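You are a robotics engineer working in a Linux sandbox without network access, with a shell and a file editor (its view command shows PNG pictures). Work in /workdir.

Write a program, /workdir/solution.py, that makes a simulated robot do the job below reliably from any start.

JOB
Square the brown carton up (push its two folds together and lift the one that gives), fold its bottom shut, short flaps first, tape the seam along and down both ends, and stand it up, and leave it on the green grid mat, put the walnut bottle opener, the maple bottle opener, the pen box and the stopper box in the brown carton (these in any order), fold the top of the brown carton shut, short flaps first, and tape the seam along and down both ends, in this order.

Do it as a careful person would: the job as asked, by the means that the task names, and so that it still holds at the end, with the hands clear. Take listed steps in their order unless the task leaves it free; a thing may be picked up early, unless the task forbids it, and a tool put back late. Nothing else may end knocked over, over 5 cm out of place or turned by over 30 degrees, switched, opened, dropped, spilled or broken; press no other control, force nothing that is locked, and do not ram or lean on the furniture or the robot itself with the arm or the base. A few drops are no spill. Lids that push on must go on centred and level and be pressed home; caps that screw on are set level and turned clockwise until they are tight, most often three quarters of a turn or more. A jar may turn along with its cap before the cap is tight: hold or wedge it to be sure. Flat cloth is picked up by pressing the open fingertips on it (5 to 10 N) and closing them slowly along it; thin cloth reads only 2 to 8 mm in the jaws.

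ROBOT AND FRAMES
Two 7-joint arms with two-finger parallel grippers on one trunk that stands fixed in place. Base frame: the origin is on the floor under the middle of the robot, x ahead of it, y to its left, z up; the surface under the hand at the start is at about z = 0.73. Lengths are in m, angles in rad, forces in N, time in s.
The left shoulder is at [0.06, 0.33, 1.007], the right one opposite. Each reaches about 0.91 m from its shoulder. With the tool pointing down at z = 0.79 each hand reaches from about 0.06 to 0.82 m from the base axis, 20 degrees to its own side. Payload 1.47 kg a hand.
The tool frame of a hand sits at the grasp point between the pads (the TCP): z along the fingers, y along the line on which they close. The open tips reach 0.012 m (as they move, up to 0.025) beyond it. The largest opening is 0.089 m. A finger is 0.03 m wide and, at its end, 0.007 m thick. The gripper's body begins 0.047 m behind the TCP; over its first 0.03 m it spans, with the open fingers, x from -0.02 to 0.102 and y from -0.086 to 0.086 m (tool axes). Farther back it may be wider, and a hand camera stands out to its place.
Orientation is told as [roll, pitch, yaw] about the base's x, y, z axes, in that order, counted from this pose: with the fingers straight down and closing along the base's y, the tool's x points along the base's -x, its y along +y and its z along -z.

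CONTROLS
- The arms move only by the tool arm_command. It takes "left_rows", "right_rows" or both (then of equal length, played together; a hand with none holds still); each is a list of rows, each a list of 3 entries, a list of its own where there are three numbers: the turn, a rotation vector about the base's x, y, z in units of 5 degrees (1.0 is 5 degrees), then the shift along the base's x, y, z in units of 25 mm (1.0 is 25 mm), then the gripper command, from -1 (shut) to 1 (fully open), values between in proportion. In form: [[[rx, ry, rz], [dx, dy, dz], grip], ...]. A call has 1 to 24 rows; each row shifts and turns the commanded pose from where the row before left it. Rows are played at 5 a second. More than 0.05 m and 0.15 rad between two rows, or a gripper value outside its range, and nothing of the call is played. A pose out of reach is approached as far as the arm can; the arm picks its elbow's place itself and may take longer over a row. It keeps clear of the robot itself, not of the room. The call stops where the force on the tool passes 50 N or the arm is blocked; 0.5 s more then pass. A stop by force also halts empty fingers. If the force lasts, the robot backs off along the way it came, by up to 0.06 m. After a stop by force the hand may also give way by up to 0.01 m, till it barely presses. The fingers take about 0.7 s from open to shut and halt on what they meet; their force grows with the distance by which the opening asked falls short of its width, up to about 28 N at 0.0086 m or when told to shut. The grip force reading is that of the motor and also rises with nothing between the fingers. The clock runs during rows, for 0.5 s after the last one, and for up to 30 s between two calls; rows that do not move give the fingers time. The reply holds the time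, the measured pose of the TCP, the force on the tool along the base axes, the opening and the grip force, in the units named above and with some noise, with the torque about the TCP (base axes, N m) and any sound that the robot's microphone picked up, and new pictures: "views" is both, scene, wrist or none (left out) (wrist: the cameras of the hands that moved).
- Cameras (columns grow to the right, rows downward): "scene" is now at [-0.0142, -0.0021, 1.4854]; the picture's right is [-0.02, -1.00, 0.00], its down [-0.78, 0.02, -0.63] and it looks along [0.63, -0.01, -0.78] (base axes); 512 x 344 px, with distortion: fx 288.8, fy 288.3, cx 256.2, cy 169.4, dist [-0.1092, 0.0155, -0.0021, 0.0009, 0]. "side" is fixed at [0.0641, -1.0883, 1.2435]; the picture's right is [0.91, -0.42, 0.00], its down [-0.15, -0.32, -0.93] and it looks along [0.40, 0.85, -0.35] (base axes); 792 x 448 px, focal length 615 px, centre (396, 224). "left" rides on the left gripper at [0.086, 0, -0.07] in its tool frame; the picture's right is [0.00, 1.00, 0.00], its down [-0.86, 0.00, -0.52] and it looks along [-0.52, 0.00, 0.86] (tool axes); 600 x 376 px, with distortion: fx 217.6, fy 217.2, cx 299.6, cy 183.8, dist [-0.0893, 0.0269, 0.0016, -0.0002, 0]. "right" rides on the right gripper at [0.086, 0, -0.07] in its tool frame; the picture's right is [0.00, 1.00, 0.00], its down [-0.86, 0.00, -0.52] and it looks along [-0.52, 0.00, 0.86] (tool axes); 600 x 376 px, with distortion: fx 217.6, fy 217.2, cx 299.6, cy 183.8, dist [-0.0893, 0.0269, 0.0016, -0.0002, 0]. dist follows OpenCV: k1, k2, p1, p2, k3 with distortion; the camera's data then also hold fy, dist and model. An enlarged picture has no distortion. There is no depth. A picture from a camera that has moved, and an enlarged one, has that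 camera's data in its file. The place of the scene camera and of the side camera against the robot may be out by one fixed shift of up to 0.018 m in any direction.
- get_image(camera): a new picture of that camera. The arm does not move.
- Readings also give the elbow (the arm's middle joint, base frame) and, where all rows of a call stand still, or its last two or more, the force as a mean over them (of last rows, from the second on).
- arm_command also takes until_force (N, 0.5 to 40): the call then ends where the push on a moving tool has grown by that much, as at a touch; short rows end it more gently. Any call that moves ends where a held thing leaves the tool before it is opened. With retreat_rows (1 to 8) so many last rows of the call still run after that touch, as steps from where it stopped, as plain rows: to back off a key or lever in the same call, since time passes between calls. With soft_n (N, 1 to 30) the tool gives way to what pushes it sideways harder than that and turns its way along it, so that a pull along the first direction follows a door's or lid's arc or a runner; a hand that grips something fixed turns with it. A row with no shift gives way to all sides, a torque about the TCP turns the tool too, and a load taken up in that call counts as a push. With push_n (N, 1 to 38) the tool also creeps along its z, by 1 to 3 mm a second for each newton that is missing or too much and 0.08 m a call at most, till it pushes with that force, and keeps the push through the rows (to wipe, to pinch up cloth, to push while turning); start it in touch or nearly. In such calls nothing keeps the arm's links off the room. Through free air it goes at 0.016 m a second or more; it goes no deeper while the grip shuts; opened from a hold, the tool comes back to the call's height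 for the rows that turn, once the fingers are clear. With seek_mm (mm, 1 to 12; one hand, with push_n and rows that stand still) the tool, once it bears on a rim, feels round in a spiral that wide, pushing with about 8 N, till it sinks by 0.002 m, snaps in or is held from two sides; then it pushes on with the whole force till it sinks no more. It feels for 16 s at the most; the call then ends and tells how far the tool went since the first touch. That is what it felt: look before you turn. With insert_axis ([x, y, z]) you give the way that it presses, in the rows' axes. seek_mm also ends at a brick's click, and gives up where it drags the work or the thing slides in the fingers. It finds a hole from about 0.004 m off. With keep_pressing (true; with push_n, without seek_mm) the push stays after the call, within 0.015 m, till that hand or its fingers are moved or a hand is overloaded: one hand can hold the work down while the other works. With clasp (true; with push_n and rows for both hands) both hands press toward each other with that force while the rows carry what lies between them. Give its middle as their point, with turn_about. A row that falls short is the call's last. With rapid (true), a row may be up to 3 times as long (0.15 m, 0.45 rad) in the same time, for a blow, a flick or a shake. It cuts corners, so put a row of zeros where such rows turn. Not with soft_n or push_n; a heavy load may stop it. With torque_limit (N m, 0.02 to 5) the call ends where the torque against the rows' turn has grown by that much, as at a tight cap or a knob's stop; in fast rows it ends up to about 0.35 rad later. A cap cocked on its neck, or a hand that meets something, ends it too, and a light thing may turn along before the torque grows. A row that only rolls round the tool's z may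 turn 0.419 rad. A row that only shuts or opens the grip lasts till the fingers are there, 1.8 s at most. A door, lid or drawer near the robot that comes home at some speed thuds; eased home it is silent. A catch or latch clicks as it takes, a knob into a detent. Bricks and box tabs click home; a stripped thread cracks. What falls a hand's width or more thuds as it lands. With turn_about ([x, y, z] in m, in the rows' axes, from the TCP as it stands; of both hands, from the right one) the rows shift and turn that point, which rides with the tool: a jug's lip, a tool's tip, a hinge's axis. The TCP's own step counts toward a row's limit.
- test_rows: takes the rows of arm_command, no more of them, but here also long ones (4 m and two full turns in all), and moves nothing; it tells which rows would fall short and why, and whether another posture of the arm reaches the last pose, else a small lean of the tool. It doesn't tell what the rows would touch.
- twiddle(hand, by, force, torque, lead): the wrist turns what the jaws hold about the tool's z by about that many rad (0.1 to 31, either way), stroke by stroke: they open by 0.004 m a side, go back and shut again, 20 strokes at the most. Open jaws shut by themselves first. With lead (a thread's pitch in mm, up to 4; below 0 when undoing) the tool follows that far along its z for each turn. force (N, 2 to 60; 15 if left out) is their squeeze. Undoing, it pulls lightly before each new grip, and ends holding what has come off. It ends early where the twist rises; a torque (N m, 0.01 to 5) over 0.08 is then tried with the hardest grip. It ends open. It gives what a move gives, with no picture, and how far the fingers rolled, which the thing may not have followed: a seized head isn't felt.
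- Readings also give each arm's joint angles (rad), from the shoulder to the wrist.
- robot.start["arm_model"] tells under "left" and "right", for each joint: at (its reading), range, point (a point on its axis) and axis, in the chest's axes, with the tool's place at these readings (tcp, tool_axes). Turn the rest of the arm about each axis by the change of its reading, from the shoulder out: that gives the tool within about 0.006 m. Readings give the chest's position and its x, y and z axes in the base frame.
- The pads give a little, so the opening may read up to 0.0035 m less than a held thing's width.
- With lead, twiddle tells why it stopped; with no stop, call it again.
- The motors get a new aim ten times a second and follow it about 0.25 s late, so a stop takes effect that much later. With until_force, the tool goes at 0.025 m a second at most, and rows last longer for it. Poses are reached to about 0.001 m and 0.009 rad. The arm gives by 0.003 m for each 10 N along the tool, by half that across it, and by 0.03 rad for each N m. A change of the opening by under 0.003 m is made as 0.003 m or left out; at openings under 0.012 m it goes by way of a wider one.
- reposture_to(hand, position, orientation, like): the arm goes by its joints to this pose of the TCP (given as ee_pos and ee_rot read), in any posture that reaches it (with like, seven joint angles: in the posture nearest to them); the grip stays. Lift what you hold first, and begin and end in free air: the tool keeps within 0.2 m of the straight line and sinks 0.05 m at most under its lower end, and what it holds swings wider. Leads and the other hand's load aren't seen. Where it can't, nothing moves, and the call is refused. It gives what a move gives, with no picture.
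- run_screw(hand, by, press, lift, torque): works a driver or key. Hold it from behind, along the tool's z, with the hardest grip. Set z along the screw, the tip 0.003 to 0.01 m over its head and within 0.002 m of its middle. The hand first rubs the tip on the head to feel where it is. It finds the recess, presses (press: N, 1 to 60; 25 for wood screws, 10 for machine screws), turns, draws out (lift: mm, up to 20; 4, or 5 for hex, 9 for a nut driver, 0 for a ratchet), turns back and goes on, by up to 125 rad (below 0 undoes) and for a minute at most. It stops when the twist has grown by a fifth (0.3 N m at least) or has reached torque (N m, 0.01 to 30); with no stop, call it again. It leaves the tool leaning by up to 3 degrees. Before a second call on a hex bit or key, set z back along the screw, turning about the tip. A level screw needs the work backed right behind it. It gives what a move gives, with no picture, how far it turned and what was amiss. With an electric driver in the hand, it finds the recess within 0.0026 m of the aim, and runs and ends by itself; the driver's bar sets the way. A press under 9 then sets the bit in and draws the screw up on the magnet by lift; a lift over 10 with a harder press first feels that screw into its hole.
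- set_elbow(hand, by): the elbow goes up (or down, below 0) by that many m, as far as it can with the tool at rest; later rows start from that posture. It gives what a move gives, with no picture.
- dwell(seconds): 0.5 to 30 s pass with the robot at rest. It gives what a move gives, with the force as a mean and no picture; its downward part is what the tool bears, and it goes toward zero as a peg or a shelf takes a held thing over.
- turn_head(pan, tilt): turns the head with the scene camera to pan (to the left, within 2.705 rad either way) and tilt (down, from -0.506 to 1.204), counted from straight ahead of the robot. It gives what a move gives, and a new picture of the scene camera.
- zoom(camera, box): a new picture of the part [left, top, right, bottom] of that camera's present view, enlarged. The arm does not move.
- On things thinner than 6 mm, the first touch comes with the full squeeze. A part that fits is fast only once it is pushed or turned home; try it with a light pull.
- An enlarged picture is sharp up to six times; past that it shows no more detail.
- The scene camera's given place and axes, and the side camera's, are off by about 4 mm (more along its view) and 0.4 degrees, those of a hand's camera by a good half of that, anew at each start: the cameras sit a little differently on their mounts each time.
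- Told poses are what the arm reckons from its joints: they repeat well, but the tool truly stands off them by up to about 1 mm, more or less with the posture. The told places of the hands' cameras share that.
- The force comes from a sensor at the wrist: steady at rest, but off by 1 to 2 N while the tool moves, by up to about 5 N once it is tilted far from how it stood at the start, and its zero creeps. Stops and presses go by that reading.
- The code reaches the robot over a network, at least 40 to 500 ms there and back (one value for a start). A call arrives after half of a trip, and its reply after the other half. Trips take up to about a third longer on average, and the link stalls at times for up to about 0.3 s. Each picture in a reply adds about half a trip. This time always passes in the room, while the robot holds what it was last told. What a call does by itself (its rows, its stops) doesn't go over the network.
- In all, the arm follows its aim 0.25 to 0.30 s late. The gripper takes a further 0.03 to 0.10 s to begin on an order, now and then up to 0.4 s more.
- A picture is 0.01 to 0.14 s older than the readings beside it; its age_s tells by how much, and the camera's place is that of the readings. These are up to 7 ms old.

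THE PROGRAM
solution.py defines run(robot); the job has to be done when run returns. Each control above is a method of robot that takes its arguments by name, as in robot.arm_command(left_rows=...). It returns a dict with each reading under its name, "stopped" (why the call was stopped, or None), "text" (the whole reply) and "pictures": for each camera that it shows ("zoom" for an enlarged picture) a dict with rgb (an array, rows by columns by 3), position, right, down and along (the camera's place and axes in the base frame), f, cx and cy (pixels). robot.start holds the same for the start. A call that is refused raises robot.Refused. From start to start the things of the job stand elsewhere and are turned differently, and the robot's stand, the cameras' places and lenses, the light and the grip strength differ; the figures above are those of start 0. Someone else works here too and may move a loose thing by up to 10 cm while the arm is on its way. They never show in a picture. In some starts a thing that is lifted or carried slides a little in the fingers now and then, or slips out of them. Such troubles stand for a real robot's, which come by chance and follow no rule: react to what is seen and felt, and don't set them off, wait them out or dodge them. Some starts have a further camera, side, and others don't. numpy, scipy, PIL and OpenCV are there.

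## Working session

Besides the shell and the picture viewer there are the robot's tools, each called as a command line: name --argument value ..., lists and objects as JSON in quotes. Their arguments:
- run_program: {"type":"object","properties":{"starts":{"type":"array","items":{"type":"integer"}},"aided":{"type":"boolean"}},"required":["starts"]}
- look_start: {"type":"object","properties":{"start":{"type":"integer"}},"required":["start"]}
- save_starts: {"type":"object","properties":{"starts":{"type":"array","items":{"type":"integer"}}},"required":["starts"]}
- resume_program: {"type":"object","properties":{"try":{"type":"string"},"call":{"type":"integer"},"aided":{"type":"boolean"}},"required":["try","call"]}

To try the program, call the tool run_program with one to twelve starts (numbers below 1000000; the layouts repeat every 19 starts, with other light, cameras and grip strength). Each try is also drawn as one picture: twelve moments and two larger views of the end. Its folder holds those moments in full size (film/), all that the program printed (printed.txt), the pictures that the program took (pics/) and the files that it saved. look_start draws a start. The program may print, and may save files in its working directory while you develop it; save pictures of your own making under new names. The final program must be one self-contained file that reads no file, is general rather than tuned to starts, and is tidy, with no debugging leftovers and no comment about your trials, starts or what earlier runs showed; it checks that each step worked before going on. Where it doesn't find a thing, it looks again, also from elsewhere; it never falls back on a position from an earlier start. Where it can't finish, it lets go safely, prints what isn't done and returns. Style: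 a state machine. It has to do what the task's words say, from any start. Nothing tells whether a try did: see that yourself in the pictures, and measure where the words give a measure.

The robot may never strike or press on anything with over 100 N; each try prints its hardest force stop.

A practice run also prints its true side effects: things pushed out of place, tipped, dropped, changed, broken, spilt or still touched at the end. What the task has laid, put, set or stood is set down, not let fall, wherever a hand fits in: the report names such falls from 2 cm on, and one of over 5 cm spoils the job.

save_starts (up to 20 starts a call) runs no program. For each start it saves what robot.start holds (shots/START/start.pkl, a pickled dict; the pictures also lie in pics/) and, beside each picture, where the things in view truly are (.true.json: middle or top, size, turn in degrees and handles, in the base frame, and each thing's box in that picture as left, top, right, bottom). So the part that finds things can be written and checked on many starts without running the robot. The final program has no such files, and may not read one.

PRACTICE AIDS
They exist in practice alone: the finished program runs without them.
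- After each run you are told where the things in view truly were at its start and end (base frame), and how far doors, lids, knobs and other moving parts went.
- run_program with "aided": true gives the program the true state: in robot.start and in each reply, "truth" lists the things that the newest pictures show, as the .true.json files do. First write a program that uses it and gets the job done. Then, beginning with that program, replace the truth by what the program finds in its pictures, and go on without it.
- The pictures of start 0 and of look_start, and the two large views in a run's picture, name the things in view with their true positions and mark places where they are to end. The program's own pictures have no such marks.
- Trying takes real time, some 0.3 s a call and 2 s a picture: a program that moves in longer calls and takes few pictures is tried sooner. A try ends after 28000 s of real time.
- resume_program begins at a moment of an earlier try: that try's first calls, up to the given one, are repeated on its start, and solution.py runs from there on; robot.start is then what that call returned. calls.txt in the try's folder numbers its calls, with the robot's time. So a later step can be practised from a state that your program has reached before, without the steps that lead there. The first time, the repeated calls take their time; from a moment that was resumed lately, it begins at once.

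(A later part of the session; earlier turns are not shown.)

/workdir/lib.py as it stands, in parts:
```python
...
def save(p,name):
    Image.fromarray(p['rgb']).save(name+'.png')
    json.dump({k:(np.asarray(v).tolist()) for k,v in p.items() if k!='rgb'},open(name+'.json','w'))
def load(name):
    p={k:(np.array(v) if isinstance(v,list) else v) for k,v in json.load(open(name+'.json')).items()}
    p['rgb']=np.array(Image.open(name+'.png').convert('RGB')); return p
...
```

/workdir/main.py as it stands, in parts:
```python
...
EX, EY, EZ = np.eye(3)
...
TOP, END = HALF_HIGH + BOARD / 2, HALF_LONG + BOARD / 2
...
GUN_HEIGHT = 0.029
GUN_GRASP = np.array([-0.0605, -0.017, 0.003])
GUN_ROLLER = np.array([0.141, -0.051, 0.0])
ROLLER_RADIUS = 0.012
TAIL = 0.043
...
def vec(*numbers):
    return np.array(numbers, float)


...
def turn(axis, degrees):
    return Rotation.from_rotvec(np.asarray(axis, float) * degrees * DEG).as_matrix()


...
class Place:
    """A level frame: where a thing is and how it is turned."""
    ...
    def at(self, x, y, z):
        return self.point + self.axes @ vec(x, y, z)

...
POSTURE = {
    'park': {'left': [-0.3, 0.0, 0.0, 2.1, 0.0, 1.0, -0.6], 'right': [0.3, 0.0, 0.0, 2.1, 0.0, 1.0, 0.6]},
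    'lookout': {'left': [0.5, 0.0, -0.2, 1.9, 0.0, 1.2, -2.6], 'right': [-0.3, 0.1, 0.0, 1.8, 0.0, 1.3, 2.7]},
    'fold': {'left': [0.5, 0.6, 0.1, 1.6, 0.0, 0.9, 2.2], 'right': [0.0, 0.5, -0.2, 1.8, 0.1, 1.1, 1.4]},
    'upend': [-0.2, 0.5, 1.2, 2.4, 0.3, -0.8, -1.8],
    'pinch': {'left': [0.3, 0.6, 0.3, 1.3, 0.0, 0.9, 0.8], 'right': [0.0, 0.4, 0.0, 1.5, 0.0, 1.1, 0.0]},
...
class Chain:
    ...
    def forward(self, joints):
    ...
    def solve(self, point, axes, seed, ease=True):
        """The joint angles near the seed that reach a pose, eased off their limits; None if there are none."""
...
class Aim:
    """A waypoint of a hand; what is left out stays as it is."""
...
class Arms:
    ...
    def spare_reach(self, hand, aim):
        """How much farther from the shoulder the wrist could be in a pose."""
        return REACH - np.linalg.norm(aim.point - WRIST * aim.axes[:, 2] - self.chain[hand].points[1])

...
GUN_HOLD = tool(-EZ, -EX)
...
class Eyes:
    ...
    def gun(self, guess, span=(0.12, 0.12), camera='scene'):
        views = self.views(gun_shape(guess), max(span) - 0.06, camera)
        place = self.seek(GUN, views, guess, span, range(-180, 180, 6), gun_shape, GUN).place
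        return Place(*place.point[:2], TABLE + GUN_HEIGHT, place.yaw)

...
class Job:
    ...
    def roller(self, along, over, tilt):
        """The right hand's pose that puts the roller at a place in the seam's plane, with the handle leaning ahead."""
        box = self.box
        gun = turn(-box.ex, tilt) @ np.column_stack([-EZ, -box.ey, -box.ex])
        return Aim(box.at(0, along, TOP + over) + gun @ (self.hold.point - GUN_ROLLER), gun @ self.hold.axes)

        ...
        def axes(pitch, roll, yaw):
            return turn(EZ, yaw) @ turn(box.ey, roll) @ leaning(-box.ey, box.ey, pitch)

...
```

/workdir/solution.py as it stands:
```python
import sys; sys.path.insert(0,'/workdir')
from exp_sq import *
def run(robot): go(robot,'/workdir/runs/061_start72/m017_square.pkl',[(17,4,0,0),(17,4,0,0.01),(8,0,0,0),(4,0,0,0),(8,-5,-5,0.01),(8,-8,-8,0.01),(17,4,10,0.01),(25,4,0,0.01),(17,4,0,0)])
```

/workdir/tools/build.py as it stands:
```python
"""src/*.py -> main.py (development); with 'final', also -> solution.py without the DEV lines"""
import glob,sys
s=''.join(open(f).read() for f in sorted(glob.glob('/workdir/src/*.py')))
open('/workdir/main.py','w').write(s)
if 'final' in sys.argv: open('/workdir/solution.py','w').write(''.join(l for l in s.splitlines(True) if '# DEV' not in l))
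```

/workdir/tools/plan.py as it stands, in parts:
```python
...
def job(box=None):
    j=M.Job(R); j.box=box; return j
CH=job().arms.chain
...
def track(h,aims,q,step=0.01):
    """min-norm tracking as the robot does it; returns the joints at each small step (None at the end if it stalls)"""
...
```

```bash
cd /workdir; ls runs | tail -20; D=runs/061_start62 W=230 tools/lg take_gun | head -70; cat tools/guns.json
```

```text
057_start54
057_start56
057_start59
058_start45
059_start45
060_start58
060_start60
060_start61
060_start62
060_start63
060_start65
060_start66
060_start68
060_start72
060_start74
061_start62
061_start63
061_start65
061_start72
062_start72
== take_gun
78 take_gun:1241 t202 l16N R[0.454 -0.545 1.049] F[-0.7 -0.8 1.0] w30 bb90 fb90 lb90 lw89 rb90 c[0.477, -0.162, 0.854] y-76.0 t90
79 take_gun:1242 t207 l16N R[0.505 -0.546 0.922] F[0.1 -0.1 0.1] w30 q[-0.3 0.1 -0.1 2.0 0.0 1.0 2.6] e[0.14 -0.36 1.29] bb90 fb90 lb90 lw89 rb90 c[0.477, -0.161, 0.854] y-76.0 t90
80 find_gun_below:1235 t208 l17N R[0.544 -0.526 0.909] F[-0.6 0.3 0.3] w89 
   see tape gun right 1 q0.69 [] err [ 2.5 -0.4] 0.5 sh90
82 take_gun:1247 t211 l16N R[0.506 -0.547 0.822] F[0.0 0.2 0.4] w50 
83 take_gun:1248 t215 l17N R[0.506 -0.546 0.762] F[0.1 0.2 0.2] w50 bb90 fb90 lb90 lw89 rb90 c[0.478, -0.161, 0.854] y-76.0 t90
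84 take_gun:1250 t217 l16N R[0.506 -0.546 0.762] F[1.6 -0.2 1.5] w22 
   hold [-61.  -16.    1.    0.4  -0.3] true [-56.7  17.7   3.2] -0.0
86 take_gun:1252 t219 l16N R[0.505 -0.547 0.782] F[-0.1 0.2 -4.2] w22  [tape in [-58, 17, 3]]
87 take_gun:1253 t222 l16N R[0.505 -0.547 0.882] F[-0.1 -0.1 -4.3] w22 
88 take_gun:1257 t226 l16N R[0.599 -0.55 1.019] F[-1.6 1.6 -2.6] w22 
89 reposture_to REFUSED it found no way there; nothing moved
90 take_gun:1259 t229 l16N R[0.645 -0.616 1.071] F[-1.3 4.4 -2.1] w22 q[-0.3 0.1 -0.1 2.1 0.3 -0.1 1.5] e[0.14 -0.36 1.29] 
91 take_gun:1259 t230 l16N R[0.677 -0.591 1.091] F[-3.2 3.7 -1.5] w22 q[0.2 0.4 -0.7 2.2 -0.1 -0.7 1.1] e[0.2 -0.34 1.27] 
   hold [-61.  -17.    1.6   0.3  -0. ] true [-58.1  17.3   3.7] 0.1
== first_end
93 first_end:1267 t234 l15N R[0.624 -0.445 1.007] F[-4.8 2.3 0.5] w22 !J6=-1.48 rol -156.1 -29.5 -40 true -157.6 -30.2 x-0.8 
   hold [-61.  -17.4   1.2   0.4  -0. ] true [-57.7  18.2   3.8] 0.0
95 first_end:1270 t236 l16N R[0.62 -0.424 0.994] F[-4.7 2.3 0.8] w22 !J6=-1.50 rol -134.0 -42.7 -40 true -134.7 -41.5 x-0.2 
96 first_end:1272 t238 l16N R[0.618 -0.42 0.994] F[-5.0 2.4 0.7] w22 !J6=-1.50 rol -130.4 -42.6 -40 true -130.9 -43.2 x-0.2 
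97 first_end:1272 t239 l16N R[0.618 -0.416 0.994] F[-4.7 2.4 0.4] w22 !J6=-1.50 rol -126.4 -42.3 -40 true -126.8 -42.2 x-0.2 
98 first_end:1272 t240 l16N R[0.616 -0.413 0.994] F[-4.2 0.9 0.7] w22 !J6=-1.50 rol -123.5 -43.0 -40 true -123.7 -42.2 x-0.1 
99 first_end:1272 t242 l16N R[0.616 -0.411 0.994] F[-3.8 -1.6 1.1] w22 !J6=-1.50 rol -122.7 -44.7 -39 true -123.5 -45.0 x-1.1  heard: rip
100 first_end:1273 t248 l17N R[0.602 -0.356 1.095] F[-4.7 2.6 0.5] w22 rol -121.5 11.5 -19 true -123.6 10.6 x1.3  heard: rip
101 first_end:1273 t253 l16N R[0.575 -0.251 1.125] F[-4.7 2.3 0.8] w22 rol -99.1 16.9 6 true -100.3 17.1 x0.2 
102 first_end:1273 t255 l17N R[0.57 -0.233 1.127] F[-4.7 2.7 0.3] w22 rol -94.7 18.7 10 true -94.8 19.2 x-0.5 
103 first_end:1278 t257 l16N R[0.57 -0.233 1.125] F[-4.5 2.6 0.8] w22 rol -94.5 17.2 10 true -94.5 18.2 x-1.5 
104 first_end:1278 t258 l17N R[0.57 -0.233 1.124] F[-4.6 2.9 1.0] w22 rol -94.9 15.6 10 true -93.4 16.4 x-0.2 
105 first_end:1278 t260 l16N R[0.57 -0.233 1.122] F[-4.6 2.8 0.8] w22 rol -94.8 14.2 10 true -94.8 15.2 x-0.6 
106 first_end:1278 t261 l16N R[0.57 -0.233 1.121] F[-4.6 2.6 1.0] w22 rol -94.6 12.6 10 true -94.8 13.2 x-0.6 
107 first_end:1278 t263 l16N R[0.57 -0.233 1.119] F[-4.3 2.9 0.7] w22 rol -94.8 10.7 10 true -93.4 11.4 x-0.3 
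108 first_end:1278 t264 l16N R[0.57 -0.233 1.117] F[-4.7 2.7 2.0] w22 rol -94.7 9.1 10 true -93.4 10.4 x-0.3 
109 first_end:1278 t266 l16N R[0.57 -0.233 1.117] F[-4.7 2.8 5.8] w22 rol -94.6 9.0 10 true -93.7 10.3 x1.2  heard: rip
110 first_end:1282 t268 l16N R[0.557 -0.182 1.117] F[-4.7 1.7 7.4] w22 rol -42.7 12.2 10 true -45.1 9.8 x-0.8  heard: rip, rip
== seam
111 seam:1289 t270 L[0.532 -0.066 0.943] F[-0.2 0.8 1.1] w40 r10N bb90 fb90 lb90 lw89 rb90 c[0.477, -0.161, 0.854] y-76.0 t90
112 seam:1290 t274 L[0.55 0.329 1.201] F[0.4 0.2 0.1] w45 r10N 
113 seam:1292 t278 R[0.529 -0.074 1.106] F[-4.4 3.2 5.4] w22 bb90 fb90 lb90 lw89 rb90 c[0.476, -0.162, 0.854] y-76.0 t90 heard: rip, rip, rip
114 seam:1292 t282 R[0.502 0.028 1.075] F[-4.8 2.9 7.2] w22  heard: rip, rip
115 seam:1292 t287 R[0.48 0.117 1.028] F[-4.9 2.6 5.9] w22 bb90 fb90 lb89 lw89 rb89 c[0.476, -0.162, 0.854] y-76.0 t90 heard: rip, rip, rip
== last_end
116 last_end:1302 t292 L[0.557 -0.148 0.936] F[0.6 0.3 0.1] w45 r8N 
117 last_end:1303 t293 L[0.557 -0.148 0.932] F[0.4 0.2 0.2] w45 r8N 
118 last_end:1303 t295 L[0.557 -0.148 0.93] F[-0.6 1.4 3.6] w45 r8N 
119 last_end:1303 t296 L[0.557 -0.148 0.93] F[-1.4 1.6 7.7] w45 r8N bb90 fb90 lb89 lw89 rb89 c[0.477, -0.161, 0.854] y-76.0 t90
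120 last_end:1303 t298 L[0.558 -0.148 0.93] F[-2.4 2.8 11.1] w46 r7N 
== down_end
121 down_end:1309 t303 l11N R[0.472 0.147 0.995] F[-4.8 3.8 0.5] w22 rol 125.4 -9.3 70 true 123.4 -10.0 x0.9 bb90 fb90 lb89 lw89 rb89 c[0.478, -0.161, 0.854] y-76.0 t90
122 down_end:1311 t304 l11N R[0.472 0.145 0.994] F[-5.6 6.8 0.6] w22 rol 124.0 -11.0 69 true 122.5 -12.2 x0.4 bb90 fb90 lb89 lw89 rb89 c[0.478, -0.162, 0.854] y-75.0 t90 heard: rip
123 down_end:1313 t307 l10N R[0.472 0.144 0.963] F[-5.9 6.9 1.0] w22 rol 123.8 -42.6 69 true 123.7 -45.7 x-0.6 bb90 fb90 lb89 lw89 rb89 c[0.478, -0.163, 0.854] y-75.0 t90 heard: rip
124 down_end:1316 t309 l10N R[0.484 0.101 1.016] F[-5.3 4.3 0.6] w22 rol 123.4 -41.6 50 true 122.8 -43.9 x-1.3 
125 down_end:1316 t311 l10N R[0.49 0.076 1.035] F[-5.2 4.8 0.2] w22 rol 123.4 -41.7 41 true 124.1 -44.1 x-0.8  heard: snap
== leave_seam
126 leave_seam:1327 t313 l10N R[0.471 0.15 1.064] F[-4.6 2.8 0.8] w22 
127 leave_seam:1329 t315 L[0.557 -0.148 0.95] F[0.3 0.0 0.0] w45 r6N bb90 fb90 lb89 lw89 rb89 c[0.476, -0.162, 0.854] y-75.0 t90
128 leave_seam:1330 t319 L[0.5 0.329 1.201] F[0.3 0.1 0.5] w45 r6N 
129 leave_seam:1332 t325 R[0.661 -0.553 1.095] F[-3.9 3.9 -0.6] w22 
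130 leave_seam:1332 t327 R[0.677 -0.592 1.094] F[-3.0 3.6 2.7] w0  [tape in [-306, 148, 83]] heard: thud stopped in row 3 (right hand): the held thing left the tool; the commanded pose is now the
!! leave_seam: the tape gun slipped out of the right hand
== leave_seam
132 leave_seam:1332 t328 R[0.677 -0.592 1.093] F[-3.1 3.9 2.5] w0  [tape at [745, -509, 759] y89 t0] stopped in row 1 (right hand): the held thing left the tool; the commanded pose is now the
133 leave_seam:1332 t329 R[0.677 -0.591 1.093] F[-3.3 3.7 2.6] w0 
== review_gun
134 back_off:871 t331 R[0.677 -0.591 1.093] F[-3.3 3.8 2.5] w20 
135 back_off:876 t333 R[0.58 -0.644 1.123] F[-1.0 2.7 1.0] w20 q[0.2 -0.1 -0.7 2.0 -0.2 0.4 0.4] e[0.08 -0.36 1.3] 
136 back_off:876 t336 R[0.36 -0.56 1.12] F[0.3 0.7 0.0] w20 q[0.0 -0.4 -0.5 1.9 -0.2 1.6 -0.5] e[-0.01 -0.36 1.3] 
   see tape gun scene 1 q0.79 [] err [ 1.2 -0.2] 0.6 sh90
== take_gun
138 take_gun:1241 t339 R[0.667 -0.568 1.058] F[0.2 0.4 -0.2] w20  right hand out of reach, approached as far as the arm can: row 8 (row 8: the arm is stretched; short by 0.007 m and 0.0 rad)
{"0": [0.721, -0.486, 0.759, 3], "1": [0.61, -0.558, 0.759, 12], "2": [0.666, -0.568, 0.759, 6], "3": [0.589, -0.379, 0.759, 5], "4": [0.564, -0.368, 0.759, 6], "5": [0.564, -0.524, 0.759, 5], "6": [0.538, -0.479, 0.759, -4], "7": [0.654, -0.438, 0.759, -17], "8": [0.659, -0.416, 0.759, 9], "9": [0.56, -0.558, 0.759, 0], "10": [0.511, -0.366, 0.759, 5], "11": [0.565, -0.372, 0.759, 5], "12": [0.564, -0.578, 0.759, 5], "13": [0.609, -0.431, 0.759, 9], "14": [0.569, -0.492, 0.759, 30], "15": [0.612, -0.518, 0.759, 5], "16": [0.56, -0.5, 0.759, -15], "17": [0.558, -0.524, 0.759, 5], "18": [0.654, -0.501, 0.759, 0]}
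```

```bash
cd /workdir; D=runs/061_start63 W=230 tools/lg take_gun | head -75
```

```text
== take_gun
109 take_gun:1241 t248 l17N R[0.428 -0.493 1.05] F[-0.2 0.6 0.1] w30 bb90 bt6 fb90 lb90 lw89 rb90 c[0.478, -0.175, 0.854] y-75.0 t90
110 take_gun:1242 t254 l16N R[0.476 -0.493 0.922] F[0.0 -0.1 0.4] w30 !J7=2.84 q[-0.2 -0.0 -0.2 2.2 -0.0 1.0 2.8] e[0.1 -0.35 1.3] 
111 find_gun_below:1235 t256 l16N R[0.517 -0.478 0.909] F[0.0 -0.4 0.3] w89 !J7=2.88 
   see tape gun right 1 q0.67 [] err [1.6 0.3] 1.3 sh90
113 take_gun:1247 t258 l17N R[0.472 -0.511 0.822] F[0.2 -0.3 0.2] w50 
114 take_gun:1248 t261 l16N R[0.472 -0.511 0.762] F[0.2 -0.3 0.2] w50 
115 take_gun:1250 t263 l17N R[0.472 -0.511 0.762] F[0.5 -1.0 0.3] w22 
   hold [-58.5 -16.9  -0.5   1.2   0.2] true [-59.5  16.9   3.2] 0.2
117 take_gun:1252 t265 l16N R[0.471 -0.511 0.782] F[0.1 -0.2 -3.8] w22  [tape in [-61, 17, 9]]
118 take_gun:1253 t267 l16N R[0.472 -0.511 0.883] F[3.0 1.1 -6.1] w22  [tape in [-63, 17, 24]]
119 take_gun:1257 t273 l16N R[0.6 -0.548 1.02] F[1.2 -1.4 -3.7] w22  [tape in [-59, 18, 39]]
120 reposture_to REFUSED it found no way there; nothing moved
121 take_gun:1259 t276 l17N R[0.646 -0.614 1.073] F[2.8 -0.9 -3.5] w22 q[-0.3 0.1 -0.2 2.1 0.3 -0.1 1.6] e[0.14 -0.36 1.29] 
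122 take_gun:1259 t278 l17N R[0.677 -0.592 1.092] F[2.9 -2.3 -3.1] w22 q[0.2 0.4 -0.7 2.1 -0.1 -0.7 1.1] e[0.2 -0.34 1.27] 
   hold None true [-57.9  16.7  39.1] -36.8
!! take_gun: the tape gun is not in the fingers as it should be
== review_gun
== put_gun
126 reposture_to REFUSED it found no way there; nothing moved
127 put_gun:1338 t282 l17N R[0.623 -0.586 1.03] F[1.3 -1.9 -3.6] w22 q[-0.0 0.1 -0.4 2.1 -0.1 0.2 2.0] e[0.13 -0.35 1.3] 
128 put_gun:1338 t284 l16N R[0.476 -0.492 0.983] F[0.4 -0.3 -3.9] w22 !J7=2.84 q[-0.3 -0.1 -0.0 2.1 -0.0 1.1 2.8] e[0.08 -0.34 1.3] bb90 bt7 fb90 lb90 lw89 rb90 c[0.478, -0.175, 0.854] y-75.0 t90
129 put_gun:1339 t287 l16N R[0.476 -0.492 0.781] F[0.8 -0.4 -2.0] w22 !J7=2.81 bb90 bt6 fb90 lb90 lw89 rb90 c[0.478, -0.175, 0.854] y-75.0 t90 [tape in [-62, 17, 11]]
130 put_gun:1340 t289 l7N R[0.476 -0.492 0.765] F[-1.1 -0.3 -0.9] w22 bb87 bt6 fb87 lb89 lw89 rb89 c[0.478, -0.175, 0.854] y-75.0 t90 [tape in [-60, 18, 7]] stopped in row 8 (right hand): the force on the tool changed by as much a
131 put_gun:1341 t291 l7N R[0.476 -0.492 0.765] F[-0.1 -0.2 0.1] w50 !J7=2.81  [tape at [537, -478, 759] y-4 t0]
132 put_gun:1342 t293 l7N R[0.476 -0.492 0.834] F[-0.1 -0.4 0.2] w50 !J7=2.82 
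133 find_gun_below:1235 t294 l6N R[0.518 -0.479 0.908] F[0.2 -0.4 -0.2] w89 !J7=2.90 
   see tape gun right 1 q0.80 [] err [1.3 0.8] 1.0 sh90
== take_gun
135 take_gun:1241 t296 l7N R[0.427 -0.491 1.049] F[0.0 -0.8 -0.2] w89 !J7=2.83 
136 take_gun:1242 t298 l7N R[0.477 -0.49 0.922] F[0.3 -0.3 0.2] w89 !J7=2.83 q[-0.3 -0.0 -0.1 2.2 0.0 1.0 2.8] e[0.1 -0.35 1.3] 
137 find_gun_below:1235 t300 l7N R[0.517 -0.477 0.909] F[0.1 -0.4 -0.1] w89 !J7=2.87 
   see tape gun right 1 q0.79 [] err [1.4 0.7] 0.9 sh90
139 take_gun:1247 t303 l7N R[0.477 -0.491 0.822] F[-0.2 -0.6 -0.1] w50 
140 take_gun:1248 t306 l7N R[0.477 -0.492 0.762] F[0.1 -0.5 0.4] w50 
141 take_gun:1250 t308 l7N R[0.477 -0.492 0.762] F[-1.0 0.0 0.0] w22 
   hold [-57.9 -17.1  -1.    1.    0.2] true [-59.   17.    2.8] 0.2
143 take_gun:1252 t309 l7N R[0.477 -0.491 0.781] F[0.2 -0.5 -4.2] w22  [tape in [-60, 18, 8]]
144 take_gun:1253 t312 l7N R[0.477 -0.492 0.882] F[0.1 -0.4 -4.2] w22 !J7=2.83  [tape in [-60, 17, 32]]
145 take_gun:1257 t317 l8N R[0.598 -0.55 1.02] F[0.6 -1.2 -3.6] w22 
146 reposture_to REFUSED it found no way there; nothing moved
147 take_gun:1259 t319 l7N R[0.644 -0.616 1.074] F[1.8 -3.3 -3.7] w22 q[-0.3 0.1 -0.2 2.1 0.3 -0.1 1.6] e[0.14 -0.36 1.29] 
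148 take_gun:1259 t322 l7N R[0.677 -0.591 1.092] F[2.6 -2.8 -3.1] w22 q[0.1 0.3 -0.6 2.2 -0.1 -0.7 1.0] e[0.2 -0.34 1.27] 
   hold None true [-60.2  16.4  32.3] -33.5
!! take_gun: the tape gun is not in the fingers as it should be
== review_gun
== put_gun
152 reposture_to REFUSED it found no way there; nothing moved
153 put_gun:1338 t325 l7N R[0.623 -0.584 1.032] F[1.9 -2.1 -3.8] w22 q[-0.1 0.1 -0.4 2.1 -0.1 0.2 1.9] e[0.13 -0.35 1.3] 
154 put_gun:1338 t328 l7N R[0.476 -0.492 0.982] F[-0.2 -0.1 -4.1] w22 !J7=2.84 q[-0.3 -0.1 -0.1 2.1 -0.0 1.1 2.8] e[0.09 -0.34 1.3] 
155 put_gun:1339 t331 l7N R[0.476 -0.492 0.783] F[0.1 -0.5 -1.7] w22 !J7=2.81  [tape in [-61, 18, 11]]
156 put_gun:1340 t333 l6N R[0.476 -0.492 0.762] F[-0.2 -0.5 -1.3] w22 bb84 bt6 fb84 lb89 lw89 rb89 c[0.478, -0.175, 0.854] y-75.0 t90 [tape in [-60, 18, 4]] stopped in row 8 (right hand): the force on the tool changed by as much a
157 put_gun:1341 t335 l6N R[0.476 -0.492 0.762] F[-0.2 -0.5 0.1] w50 !J7=2.81  [tape at [537, -479, 759] y-4 t0]
158 put_gun:1342 t336 l6N R[0.476 -0.493 0.832] F[0.1 -0.4 -0.4] w50 !J7=2.83 bb83 bt6 fb84 lb89 lw89 rb89 c[0.478, -0.175, 0.854] y-75.0 t90
159 find_gun_below:1235 t338 l6N R[0.517 -0.478 0.908] F[-0.5 -0.3 -0.2] w89 !J7=2.89 
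   see tape gun right 1 q0.82 [] err [1.2 0.7] 0.4 sh90
== take_gun
161 take_gun:1241 t340 l6N R[0.426 -0.491 1.049] F[-0.2 -0.4 -0.4] w89 !J7=2.83 bb83 bt6 fb83 lb89 lw89 rb89 c[0.478, -0.175, 0.854] y-75.0 t90
162 take_gun:1242 t341 l7N R[0.477 -0.492 0.922] F[0.0 -0.4 0.0] w89 !J7=2.84 q[-0.3 -0.0 -0.1 2.2 -0.0 1.0 2.8] e[0.1 -0.35 1.3] 
163 find_gun_below:1235 t342 l7N R[0.518 -0.477 0.909] F[0.1 -0.9 0.2] w89 !J7=2.89 
   see tape gun right 1 q0.80 [] err [0.8 0.8] 0.4 sh90
165 take_gun:1247 t344 l7N R[0.476 -0.492 0.823] F[0.1 -0.3 0.3] w50 !J7=2.81 
166 take_gun:1248 t347 l6N R[0.476 -0.492 0.763] F[-0.3 -0.3 -0.3] w50 
167 take_gun:1250 t349 l7N R[0.476 -0.492 0.763] F[-1.0 0.0 1.9] w22 
   hold [-58.3 -17.1  -0.    0.9   0.3] true [-59.4  17.1   3.7] 0.0
169 take_gun:1252 t351 l7N R[0.475 -0.492 0.782] F[-0.2 -0.4 -4.1] w22 !J7=2.81  [tape in [-61, 18, 9]]
170 take_gun:1253 t353 l7N R[0.476 -0.492 0.882] F[0.1 -0.3 -4.2] w22 !J7=2.83  [tape in [-60, 17, 36]]
171 take_gun:1257 t358 l6N R[0.6 -0.55 1.02] F[0.5 -1.3 -3.7] w22 
172 reposture_to REFUSED it found no way there; nothing moved
173 take_gun:1259 t360 l7N R[0.643 -0.62 1.071] F[1.5 -3.4 -3.7] w22 q[-0.3 0.1 -0.1 2.1 0.3 -0.1 1.6] e[0.14 -0.36 1.29] 
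174 take_gun:1259 t362 l6N R[0.677 -0.591 1.091] F[2.6 -2.4 -3.3] w22 q[0.2 0.4 -0.7 2.2 -0.1 -0.7 1.1] e[0.2 -0.34 1.27] 
   hold None true [-59.6  16.2  37.4] -35.5
!! take_gun: the tape gun is not in the fingers as it should be
== review_gun
== put_gun
```

```bash
cd /workdir; cat > tmp/g1.py <<'E'
import sys,json; sys.path.insert(0,'/workdir/tools')
from plan import *
G=json.load(open('/workdir/tools/guns.json')); j=job(); A=j.arms; c=CH['right']
p,R=c.forward(np.array(POSTURE['tape']))[:2]; print('ready',p,'z',R[:,2],'nose',R[:,0])
def grasp(gun,lift=0,roll=0):
    rim=gun.at(0,-0.055,-GUN_HEIGHT); r=turn(gun.ex,roll)
    return Aim(rim+r@(gun.at(*GUN_GRASP)-rim)+lift*EZ, r@gun.axes@GUN_HOLD)
for n in range(19):
    g=Place(*G[str(n)]); a=grasp(g,0.16); q=c.solve(a.point,a.axes,np.array(POSTURE['gun']))
    q0=track('right',[grasp(g)],q)[-1]; e=grasp(g,0,40); sp=A.spare_reach('right',e); back=max(0,0.03-sp)*1.2
    path=[grasp(Place(*g.at(-back*k,0,0),g.yaw),0,40*k) for k in(0.25,0.5,0.75,1)]
    q1=track('right',path,q0)[-1]
    w=Aim(vec(0.58,-0.53,0.95),turn(EY,-30)@turn(EX,30)@turn(EZ,20)@GUN_HOLD)
    t=track('right',[Aim(path[-1].point+0.05*EZ,path[-1].axes),w],q1) if q1 is not None else [None]
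    print(n,g.yaw,'%.3f'%sp,q0,q1,t[-1])
E
python3 tools/build.py; python3 tmp/g1.py
```

```text
ready [ 0.68 -0.59  1.09] z [ 0.89 -0.41 -0.17] nose [-0.18 -0.69  0.71]
0 3 -0.007 [-0.26  0.78 -0.03  1.52  0.02  0.84  2.79] [-0.7   1.02  0.22  1.14  0.38  1.43  2.41] [-0.96  0.28  0.39  1.91  0.74  1.02  1.64]
1 12 0.012 [-0.42  0.58 -0.06  1.88  0.05  0.69  2.42] [-0.78  1.04  0.1   1.05  0.32  1.62  2.16] [-0.88  0.27  0.29  1.9   0.77  1.04  1.63]
2 6 -0.019 [-0.39  0.72 -0.06  1.63  0.06  0.8   2.56] [-0.8   1.05  0.13  1.04  0.35  1.59  2.24] [-0.91  0.27  0.33  1.9   0.76  1.03  1.63]
3 5 0.153 [-0.13  0.37 -0.02  2.22  0.01  0.55  2.9 ] [-0.62  0.6   0.19  1.86  0.53  1.14  2.27] [-0.82  0.27  0.23  1.9   0.78  1.05  1.62]
4 6 0.176 [-0.17  0.31  0.04  2.32 -0.02  0.51  2.92] [-0.65  0.54  0.21  1.96  0.53  1.11  2.24] [-0.84  0.27  0.25  1.9   0.78  1.04  1.62]
5 5 0.091 [-0.38  0.42 -0.07  2.15  0.05  0.58  2.57] [-0.78  0.78  0.1   1.53  0.41  1.38  2.17] [-0.85  0.27  0.26  1.9   0.77  1.04  1.62]
6 -4 0.170 [-0.31  0.3  -0.06  2.34  0.04  0.5   2.81] [-0.77  0.55  0.09  1.93  0.56  1.17  2.18] [-0.81  0.27  0.22  1.9   0.79  1.05  1.62]
7 -17 0.148 [ 0.4   0.66 -0.65  1.92  0.57  0.76  2.86] [-0.16  0.67 -0.4   1.8   1.04  1.19  2.29] [-0.22  0.29 -0.44  1.88  0.95  1.16  1.53]
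8 9 0.059 [-0.21  0.57  0.01  1.89 -0.    0.68  2.78] [-0.63  0.89  0.23  1.36  0.39  1.35  2.37] [-0.93  0.27  0.35  1.9   0.75  1.03  1.64]
9 0 0.087 [-0.42  0.44 -0.09  2.11  0.07  0.59  2.58] [-0.83  0.79  0.08  1.51  0.44  1.38  2.18] [-0.86  0.27  0.28  1.9   0.77  1.04  1.63]
10 5 0.227 [-0.27  0.18  0.12  2.52 -0.05  0.44  2.94] [-0.69  0.41  0.2   2.16  0.57  1.06  2.16] [-0.82  0.27  0.23  1.9   0.78  1.05  1.62]
11 5 0.177 [-0.18  0.31  0.03  2.32 -0.02  0.51  2.93] [-0.65  0.54  0.21  1.96  0.54  1.11  2.24] [-0.84  0.27  0.25  1.9   0.78  1.04  1.62]
12 5 0.054 [-0.46  0.48 -0.09  2.04  0.07  0.62  2.46] [-0.83  0.91  0.08  1.29  0.38  1.51  2.16] [-0.86  0.27  0.28  1.9   0.77  1.04  1.63]
13 9 0.096 [-0.24  0.45 -0.01  2.09  0.01  0.6   2.73] [-0.67  0.77  0.19  1.57  0.42  1.3   2.26] [-0.88  0.27  0.29  1.9   0.77  1.04  1.63]
14 30 0.033 [-0.41  0.45 -0.01  2.09  0.01  0.6   2.19] [-0.65  1.    0.1   1.11  0.22  1.66  2.  ] [-0.82  0.27  0.23  1.9   0.78  1.05  1.62]
15 5 0.058 [-0.35  0.52 -0.05  1.97  0.04  0.65  2.62] [-0.75  0.89  0.14  1.33  0.4   1.43  2.26] [-0.89  0.27  0.31  1.9   0.76  1.03  1.63]
16 -15 0.179 [-0.21  0.36 -0.16  2.25  0.11  0.54  2.95] [-0.73  0.53  0.04  1.96  0.69  1.09  2.24] [-0.76  0.26  0.16  1.9   0.8   1.06  1.61]
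17 5 0.095 [-0.39  0.41 -0.07  2.17  0.05  0.57  2.56] [-0.79  0.76  0.09  1.55  0.42  1.38  2.15] [-0.85  0.27  0.26  1.9   0.78  1.04  1.62]
18 0 0.051 [-0.3   0.6  -0.05  1.84  0.04  0.71  2.78] [-0.73  0.92  0.19  1.3   0.43  1.36  2.38] [-0.93  0.27  0.36  1.9   0.75  1.03  1.64]
```

```bash
cd /workdir; ls runs/061_start62 | grep -v '^[mvp][0-9]' ; cat runs/061_start62/printed.txt | cut -c1-600; ls runs/061_start62 | grep '^m' | tr '\n' ' '; grep -h -B2 -A1 "left the tool" runs/0[3-6]*/log.txt | cut -c1-200 | head -60
```

```text
calls.txt
film
film.png
log.txt
pics
printed.txt
s130_leave_seam.json
s130_leave_seam.png
s138_take_gun.json
s138_take_gun.png
s143_take_gun.json
s143_take_gun.png
s148_take_gun.json
s148_take_gun.png
s153_take_gun.json
s153_take_gun.png
s158_take_gun.json
s158_take_gun.png
s163_take_gun.json
s163_take_gun.png
solution.py
v_cal.pkl
0:survey 11:find_things 16:make_room 17:square 37:upend 47:overfold 55:short_flaps 64:long_flaps 72:shut 77:take_gun 92:first_end 110:seam 115:last_end 120:down_end 125:leave_seam !! leave_seam: the tape gun slipped out of the right hand
131:leave_seam 133:review_gun 137:take_gun !! take_gun: the right hand fell short by 0.046 m
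139:review_gun 142:take_gun !! take_gun: the right hand fell short by 0.047 m
144:review_gun 147:take_gun !! take_gun: the right hand fell short by 0.047 m
149:review_gun 152:take_gun !! take_gun: the right hand fell short by 0.047 m
154:review_gun 157:take_gun !! take_gun: the right hand fell short by 0.047 m
159:review_gun 162:take_gun !! take_gun: the right hand fell short by 0.047 m
164:review_gun 167:take_gun 167:give_up !! Not done: fold and tape its bottom; stand it up on the mat; put the maple bottle opener in; put the stopper box in; put the walnut bottle opener in; put the pen box in; fold and tape its top; leave the tape gun in its place
real 411
m000_survey.pkl m011_find_things.pkl m016_make_room.pkl m017_square.pkl m037_upend.pkl m047_overfold.pkl m055_short_flaps.pkl m064_long_flaps.pkl m072_shut.pkl m077_take_gun.pkl m092_first_end.pkl m110_seam.pkl m115_last_end.pkl m120_down_end.pkl m125_leave_seam.pkl m131_leave_seam.pkl m133_review_gun.pkl m137_take_gun.pkl m139_review_gun.pkl m142_take_gun.pkl m144_review_gun.pkl m147_take_gun.pkl m149_review_gun.pkl m152_take_gun.pkl m154_review_gun.pkl m157_take_gun.pkl m159_review_gun.pkl m162_take_gun.pkl m164_review_gun.pkl m167_give_up.pkl m167_take_gun.pkl m170_stop.pkl 57 long_flaps:454 t150 R[0.673 -0.313 1.021] F[-0.1 1.2 -0.2] w40 q[-0.3 1.0 -0.0 0.6 0.9 2.0 1.2] bt5? lw92 rb16 c[0.496, -0.185, 0.854] y-97.0 t90
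58 long_flaps:455 t154 R[0.654 -0.232 0.977] F[1.7 0.3 15.8] w34 q[-0.1 0.7 -0.1 1.2 0.9 1.7 1.0] bb-3 bt5? lw103 rb16 c[0.495, -0.185, 0.86] y-97.0 t92
59 long_flaps:456 t156 R[0.619 -0.236 0.972] F[-0.7 2.3 9.6] w33 q[-0.2 0.4 -0.0 1.8 1.1 1.4 0.3] bb-25 bt-7 lw68 rb48 c[0.417, -0.276, 0.868] y-48.0 t87 stopped in row 9 (right hand): the held thing 
TROUBLE a move was stopped: stopped in row 9 (right hand): the held thing left the tool; the commanded pose is now the measured one
--
276 after:14 t708 l11N R[0.479 0.097 0.948] F[0.5 0.5 -4.1] w22 !J6=-1.48 
277 after:15 t710 l11N R[0.465 0.147 0.987] F[0.1 0.2 -3.2] w22 
278 after:16 t711 L[0.556 -0.152 0.875] F[-0.4 0.6 0.1] w45 r4N  stopped in row 3 (left hand): the held thing left the tool; the commanded pose is now the measured one
TROUBLE a move was stopped: stopped in row 3 (left hand): the held thing left the tool; the commanded pose is now the measured one
--
22 make_room:790 t36 R[0.642 -0.262 0.757] F[-3.7 -0.5 9.0] w81 
23 make_room:791 t38 R[0.614 -0.271 0.757] F[3.1 1.7 6.6] w81  c[0.614, -0.192, 0.732] y-90.0 t0
24 make_room:792 t39 R[0.611 -0.272 0.838] F[0.1 0.4 -0.1] w80  c[0.613, -0.192, 0.732] y-90.0 t0 stopped in row 3 (right hand): the held thing left the tool; the commanded pose is now the measured on
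25 make_room:792 t41 R[0.612 -0.272 0.901] F[0.2 0.0 -0.3] w80 
--
22 make_room:790 t31 R[0.684 -0.182 0.757] F[-4.2 -1.4 11.0] w82  c[0.657, -0.107, 0.732] y-74.0 t0
23 make_room:791 t33 R[0.685 -0.146 0.757] F[-1.3 -4.2 9.9] w82  c[0.659, -0.078, 0.732] y-74.0 t0
24 make_room:792 t34 R[0.682 -0.142 0.835] F[-0.2 0.3 -0.3] w80  c[0.658, -0.077, 0.732] y-74.0 t0 stopped in row 3 (right hand): the held thing left the tool; the commanded pose is now the measured o
25 make_room:792 t35 R[0.682 -0.142 0.902] F[-0.3 0.3 0.5] w80 
--
23 make_room:802 t37 R[0.64 -0.261 0.757] F[-5.1 -0.4 12.3] w81 
24 make_room:803 t38 R[0.624 -0.269 0.757] F[4.2 1.9 9.0] w80  c[0.623, -0.191, 0.732] y-88.0 t0
25 make_room:804 t40 R[0.618 -0.271 0.834] F[0.1 0.1 -0.1] w79  c[0.621, -0.192, 0.732] y-88.0 t0 stopped in row 3 (right hand): the held thing left the tool; the commanded pose is now the
26 make_room:804 t41 R[0.619 -0.27 0.9] F[0.2 0.4 -0.7] w79 
--
140 turn_over:1095 t362 L[0.556 -0.072 0.853] F[-2.7 6.3 0.7] w60 R[0.614 -0.343 0.853] F[2.6 -4.5 -3.4] w61 
141 turn_over:1095 t364 L[0.558 -0.072 0.853] F[-2.1 7.7 0.8] w61 R[0.613 -0.343 0.853] F[2.7 -7.1 -2.7] w60 bb90 fb90 lb89 lw89 rb89 c[0.511, -0.224, 0.854] y-78.0 t90
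142 turn_over:1102 t367 L[0.532 -0.058 0.914] F[-1.3 2.0 -1.3] w60 R[0.6 -0.325 0.914] F[1.5 -0.1 -3.8] w58 bb90 fb90 lb89 lw89 rb89 c[0.502, -0.21, 0.954] y-74.0 t122 stopped in row 9 (right hand): t
143 turn_over:1102 t372 L[0.519 -0.064 0.928] F[-4.0 9.1 -2.2] w61 R[0.584 -0.333 0.937] F[3.5 -7.3 -2.9] w59 bb90 fb90 lb89 lw89 rb89 c[0.624, -0.18, 0.966] y-76.0 t118
--
194 pick:1161 t500 L[0.551 0.006 0.76] F[-0.5 -0.1 -0.6] w42 
195 pick:1165 t502 L[0.534 0.005 0.867] F[-0.7 -0.1 -1.5] w42 
196 pick:1166 t503 L[0.556 0.085 0.935] F[-0.5 -0.3 -1.0] w0  heard: thud stopped in row 4 (left hand): the held thing left the tool; the commanded pose is now the 
197 pick:1166 t504 L[0.572 0.137 0.98] F[-0.7 -0.3 -0.5] w0 
--
24 make_room:934 t35 R[0.68 -0.182 0.757] F[-4.1 -1.4 10.1] w82  c[0.657, -0.107, 0.732] y-74.0 t0
25 make_room:935 t37 R[0.682 -0.145 0.757] F[-1.1 -4.2 9.3] w82  c[0.659, -0.078, 0.732] y-74.0 t0
26 make_room:936 t38 R[0.679 -0.142 0.828] F[-0.1 -0.5 0.1] w80  c[0.659, -0.077, 0.732] y-74.0 t0 stopped in row 3 (right hand): the held thing left the tool; the commanded pose is now the
27 make_room:936 t40 R[0.68 -0.141 0.9] F[-0.7 -0.1 -0.7] w80 
--
23 make_room:934 t34 R[0.489 -0.061 0.758] F[-2.1 -1.5 10.1] w81 
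24 make_room:934 t35 R[0.49 -0.06 0.758] F[-2.0 -2.6 12.9] w81 
25 make_room:935 t36 R[0.484 -0.068 0.759] F[-0.5 0.2 3.5] w79  c[0.486, 0.013, 0.732] y-91.0 t0 stopped in row 3 (right hand): the held thing left the tool; the commanded pose is now the
26 make_room:935 t38 R[0.473 -0.076 0.758] F[1.9 2.1 10.9] w80  c[0.478, 0.005, 0.732] y-92.0 t0
27 make_room:936 t40 R[0.468 -0.08 0.835] F[0.1 -0.5 -0.2] w78  c[0.476, 0.003, 0.732] y-92.0 t0 stopped in row 3 (right hand): the held thing left the tool; the commanded pose is now the
28 make_room:936 t40 R[0.468 -0.079 0.902] F[0.0 -0.1 0.0] w78 
--
24 make_room:934 t33 R[0.491 -0.058 0.758] F[-3.2 -2.5 12.6] w82 
25 make_room:935 t36 R[0.473 -0.075 0.758] F[3.1 2.5 8.4] w81  c[0.477, 0.003, 0.732] y-92.0 t0
26 make_room:936 t37 R[0.468 -0.079 0.826] F[-0.2 -0.2 -0.4] w80  c[0.474, 0.001, 0.732] y-92.0 t0 stopped in row 3 (right hand): the held thing left the tool; the commanded pose is now the
27 make_room:936 t38 R[0.468 -0.078 0.902] F[0.0 -0.1 0.0] w80 
--
129 down_end:1186 t288 l11N R[0.456 0.193 1.06] F[0.7 0.2 -4.0] w22 
== put_gun
130 put_gun:1191 t289 L[0.54 -0.104 0.95] F[-0.1 -0.2 0.2] w45 r4N bb90 fb90 lb89 lw89 rb89 c[0.458, -0.122, 0.854] y-77.0 t90 stopped in row 3 (left hand): the held thing left the tool; the commanded
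131 put_gun:1191 t290 L[0.537 -0.105 0.951] F[-0.2 -0.3 0.1] w45 r4N 
--
26 make_room:934 t44 R[0.528 -0.272 0.757] F[-4.3 -1.0 12.3] w82 
27 make_room:935 t48 R[0.511 -0.225 0.757] F[1.8 -4.4 9.8] w82  c[0.499, -0.154, 0.732] y-82.0 t0
28 make_room:936 t49 R[0.506 -0.223 0.836] F[0.0 0.0 -0.6] w80  c[0.498, -0.153, 0.732] y-82.0 t0 stopped in row 3 (right hand): the held thing left the tool; the commanded pose is now the
```

```bash
cd /workdir; cat > tmp/g2.py <<'E'
import sys,json; sys.path.insert(0,'/workdir/tools')
from plan import *
c=CH['right']
for q in ([-0.2, 0.3, -0.2, 2.15, 0.05, -0.7, 0.8],[-0.25,0.45,-0.2,2.25,0.05,-0.7,1.1],[-0.3,0.45,-0.2,2.3,0.05,-0.7,1.3],[-0.3,0.4,-0.2,2.35,0.05,-0.7,1.3],[-0.3,0.5,-0.2,2.3,0.05,-0.7,1.4]):
    p,R=c.forward(np.array(q))[:2]; G=R@GUN_HOLD.T; nose=p+G@(GUN_ROLLER-GUN_GRASP)
    print(q,'tcp',p,'z',R[:,2],'roller',nose,'roll',p+G@(vec(0.036,0.009,0)-GUN_GRASP))
    for bx in((0.55,-0.15,0.854),(0.55,-0.22,0.78),(0.58,-0.1,0.854),(0.5,-0.24,0.78)):
        j=job(Place(*bx,15)); j.hold=Aim(GUN_GRASP,GUN_HOLD); w=-END-ROLLER_RADIUS
        a=track('right',[j.roller(w-0.08,0,-40),j.roller(w,-TAIL,-40)],q)[-1]
        b=track('right',[j.roller(w,0.01,-20),j.roller(w+0.03,0.012,10),j.roller(-0.04,0.012,10),j.roller(0.105,0.012,65),j.roller(0.125,-TAIL,70)],a)[-1] if a is not None else None
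        print('    ',bx,a,b)
print(c.low,c.high)
E
python3 tmp/g2.py
```

```text
[-0.2, 0.3, -0.2, 2.15, 0.05, -0.7, 0.8] tcp [ 0.68 -0.59  1.09] z [ 0.89 -0.41 -0.17] roller [ 0.73 -0.43  0.97] roll [ 0.69 -0.54  1.01]
     (0.55, -0.15, 0.854) [-0.42  0.56 -0.07  2.31 -0.75 -1.39  0.91] [ 0.88  0.88  0.4   1.85  0.84 -1.51 -1.76]
     (0.55, -0.22, 0.78) [-0.54  0.85 -0.1   2.07 -0.87 -1.48  0.92] [ 0.91  0.94  0.22  2.07  0.77 -1.6  -1.44]
     (0.58, -0.1, 0.854) [-0.3   0.57 -0.02  2.28 -0.6  -1.34  0.87] [ 1.04  0.98  0.24  1.55  0.92 -1.33 -1.83]
     (0.5, -0.24, 0.78) [-0.61  0.82 -0.15  2.17 -0.96 -1.57  0.89] [ 1.04  0.89  0.17  2.23  0.88 -1.66 -1.32]
[-0.25, 0.45, -0.2, 2.25, 0.05, -0.7, 1.1] tcp [ 0.64 -0.62  0.94] z [ 0.8  -0.44 -0.41] roller [ 0.71 -0.44  0.87] roll [ 0.65 -0.54  0.88]
     (0.55, -0.15, 0.854) [-0.4   0.56 -0.09  2.3  -0.75 -1.4   0.92] [ 0.9   0.87  0.39  1.86  0.84 -1.5  -1.75]
     (0.55, -0.22, 0.78) [-0.52  0.85 -0.13  2.07 -0.86 -1.5   0.93] [ 0.94  0.94  0.19  2.08  0.78 -1.59 -1.43]
     (0.58, -0.1, 0.854) [-0.27  0.57 -0.06  2.28 -0.6  -1.35  0.88] [ 1.05  0.98  0.21  1.55  0.93 -1.32 -1.82]
     (0.5, -0.24, 0.78) [-0.59  0.82 -0.17  2.17 -0.96 -1.58  0.9 ] [ 1.04  0.89  0.17  2.23  0.88 -1.66 -1.32]
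[-0.3, 0.45, -0.2, 2.3, 0.05, -0.7, 1.3] tcp [ 0.61 -0.64  0.92] z [ 0.76 -0.47 -0.45] roller [ 0.71 -0.46  0.89] roll [ 0.64 -0.56  0.87]
     (0.55, -0.15, 0.854) [-0.36  0.57 -0.14  2.3  -0.74 -1.41  0.94] [ 0.92  0.86  0.35  1.86  0.86 -1.48 -1.73]
     (0.55, -0.22, 0.78) [-0.48  0.86 -0.18  2.06 -0.84 -1.52  0.96] [ 0.98  0.93  0.15  2.08  0.8  -1.56 -1.4 ]
     (0.58, -0.1, 0.854) [-0.23  0.58 -0.1   2.28 -0.59 -1.36  0.9 ] [ 1.08  0.97  0.18  1.56  0.95 -1.31 -1.81]
     (0.5, -0.24, 0.78) [-0.55  0.83 -0.22  2.17 -0.94 -1.61  0.92] [ 1.04  0.89  0.17  2.23  0.88 -1.66 -1.32]
[-0.3, 0.4, -0.2, 2.35, 0.05, -0.7, 1.3] tcp [ 0.6  -0.63  0.93] z [ 0.76 -0.47 -0.45] roller [ 0.7  -0.46  0.9 ] roll [ 0.62 -0.55  0.88]
     (0.55, -0.15, 0.854) [-0.36  0.57 -0.13  2.3  -0.74 -1.41  0.94] [ 0.92  0.86  0.35  1.86  0.86 -1.48 -1.74]
     (0.55, -0.22, 0.78) [-0.48  0.86 -0.17  2.06 -0.84 -1.52  0.95] [ 0.98  0.93  0.15  2.08  0.8  -1.56 -1.4 ]
     (0.58, -0.1, 0.854) [-0.23  0.58 -0.1   2.28 -0.59 -1.36  0.9 ] [ 1.08  0.97  0.18  1.56  0.95 -1.31 -1.81]
     (0.5, -0.24, 0.78) [-0.55  0.83 -0.21  2.17 -0.94 -1.61  0.92] [ 1.04  0.89  0.17  2.23  0.88 -1.66 -1.32]
[-0.3, 0.5, -0.2, 2.3, 0.05, -0.7, 1.4] tcp [ 0.61 -0.64  0.89] z [ 0.73 -0.47 -0.49] roller [ 0.71 -0.46  0.87] roll [ 0.63 -0.55  0.84]
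     (0.55, -0.15, 0.854) [-0.33  0.57 -0.17  2.3  -0.74 -1.42  0.95] [ 0.95  0.86  0.33  1.86  0.87 -1.47 -1.72]
     (0.55, -0.22, 0.78) [-0.44  0.86 -0.21  2.06 -0.83 -1.54  0.97] [ 1.01  0.93  0.11  2.09  0.81 -1.55 -1.38]
     (0.58, -0.1, 0.854) [-0.2   0.58 -0.14  2.28 -0.59 -1.37  0.92] [ 1.1   0.97  0.14  1.56  0.96 -1.29 -1.79]
     (0.5, -0.24, 0.78) [-0.51  0.83 -0.25  2.16 -0.92 -1.63  0.93] [ 1.04  0.89  0.17  2.23  0.88 -1.66 -1.32]
[-3.05 -2.02 -3.05 -0.05 -3.05 -1.66 -3.05] [3.05 2.06 3.05 3.16 3.05 3.11 3.05]
```

View /workdir/start0/pics/000_side.png

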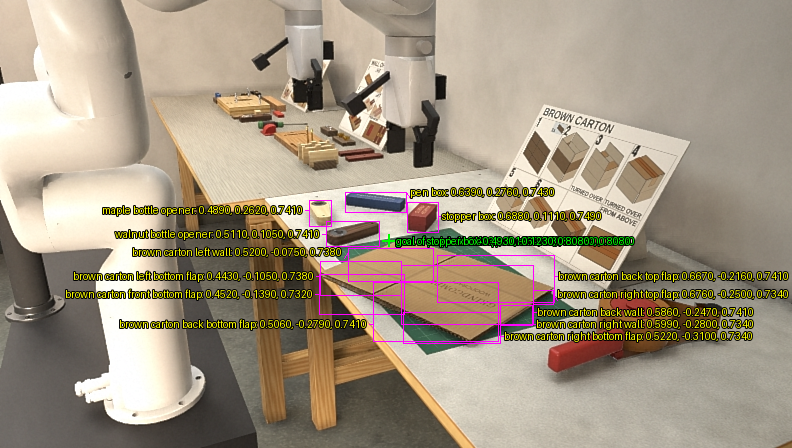

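```bash
cd /workdir; python3 - <<'E'
from PIL import Image
import glob
ims=[Image.open(f'shots/{n}/pics/'+sorted(f for f in __import__('os').listdir(f'shots/{n}/pics') if 'scene' in f and f.endswith('png'))[0]).resize((384,258)) for n in (0,1,2,9,10,12)]
m=Image.new('RGB',(384*3,258*2))
for i,im in enumerate(ims): m.paste(im,(384*(i%3),258*(i//3)))
m.save('tmp/m.png')
E
```

```text
(no output)
```

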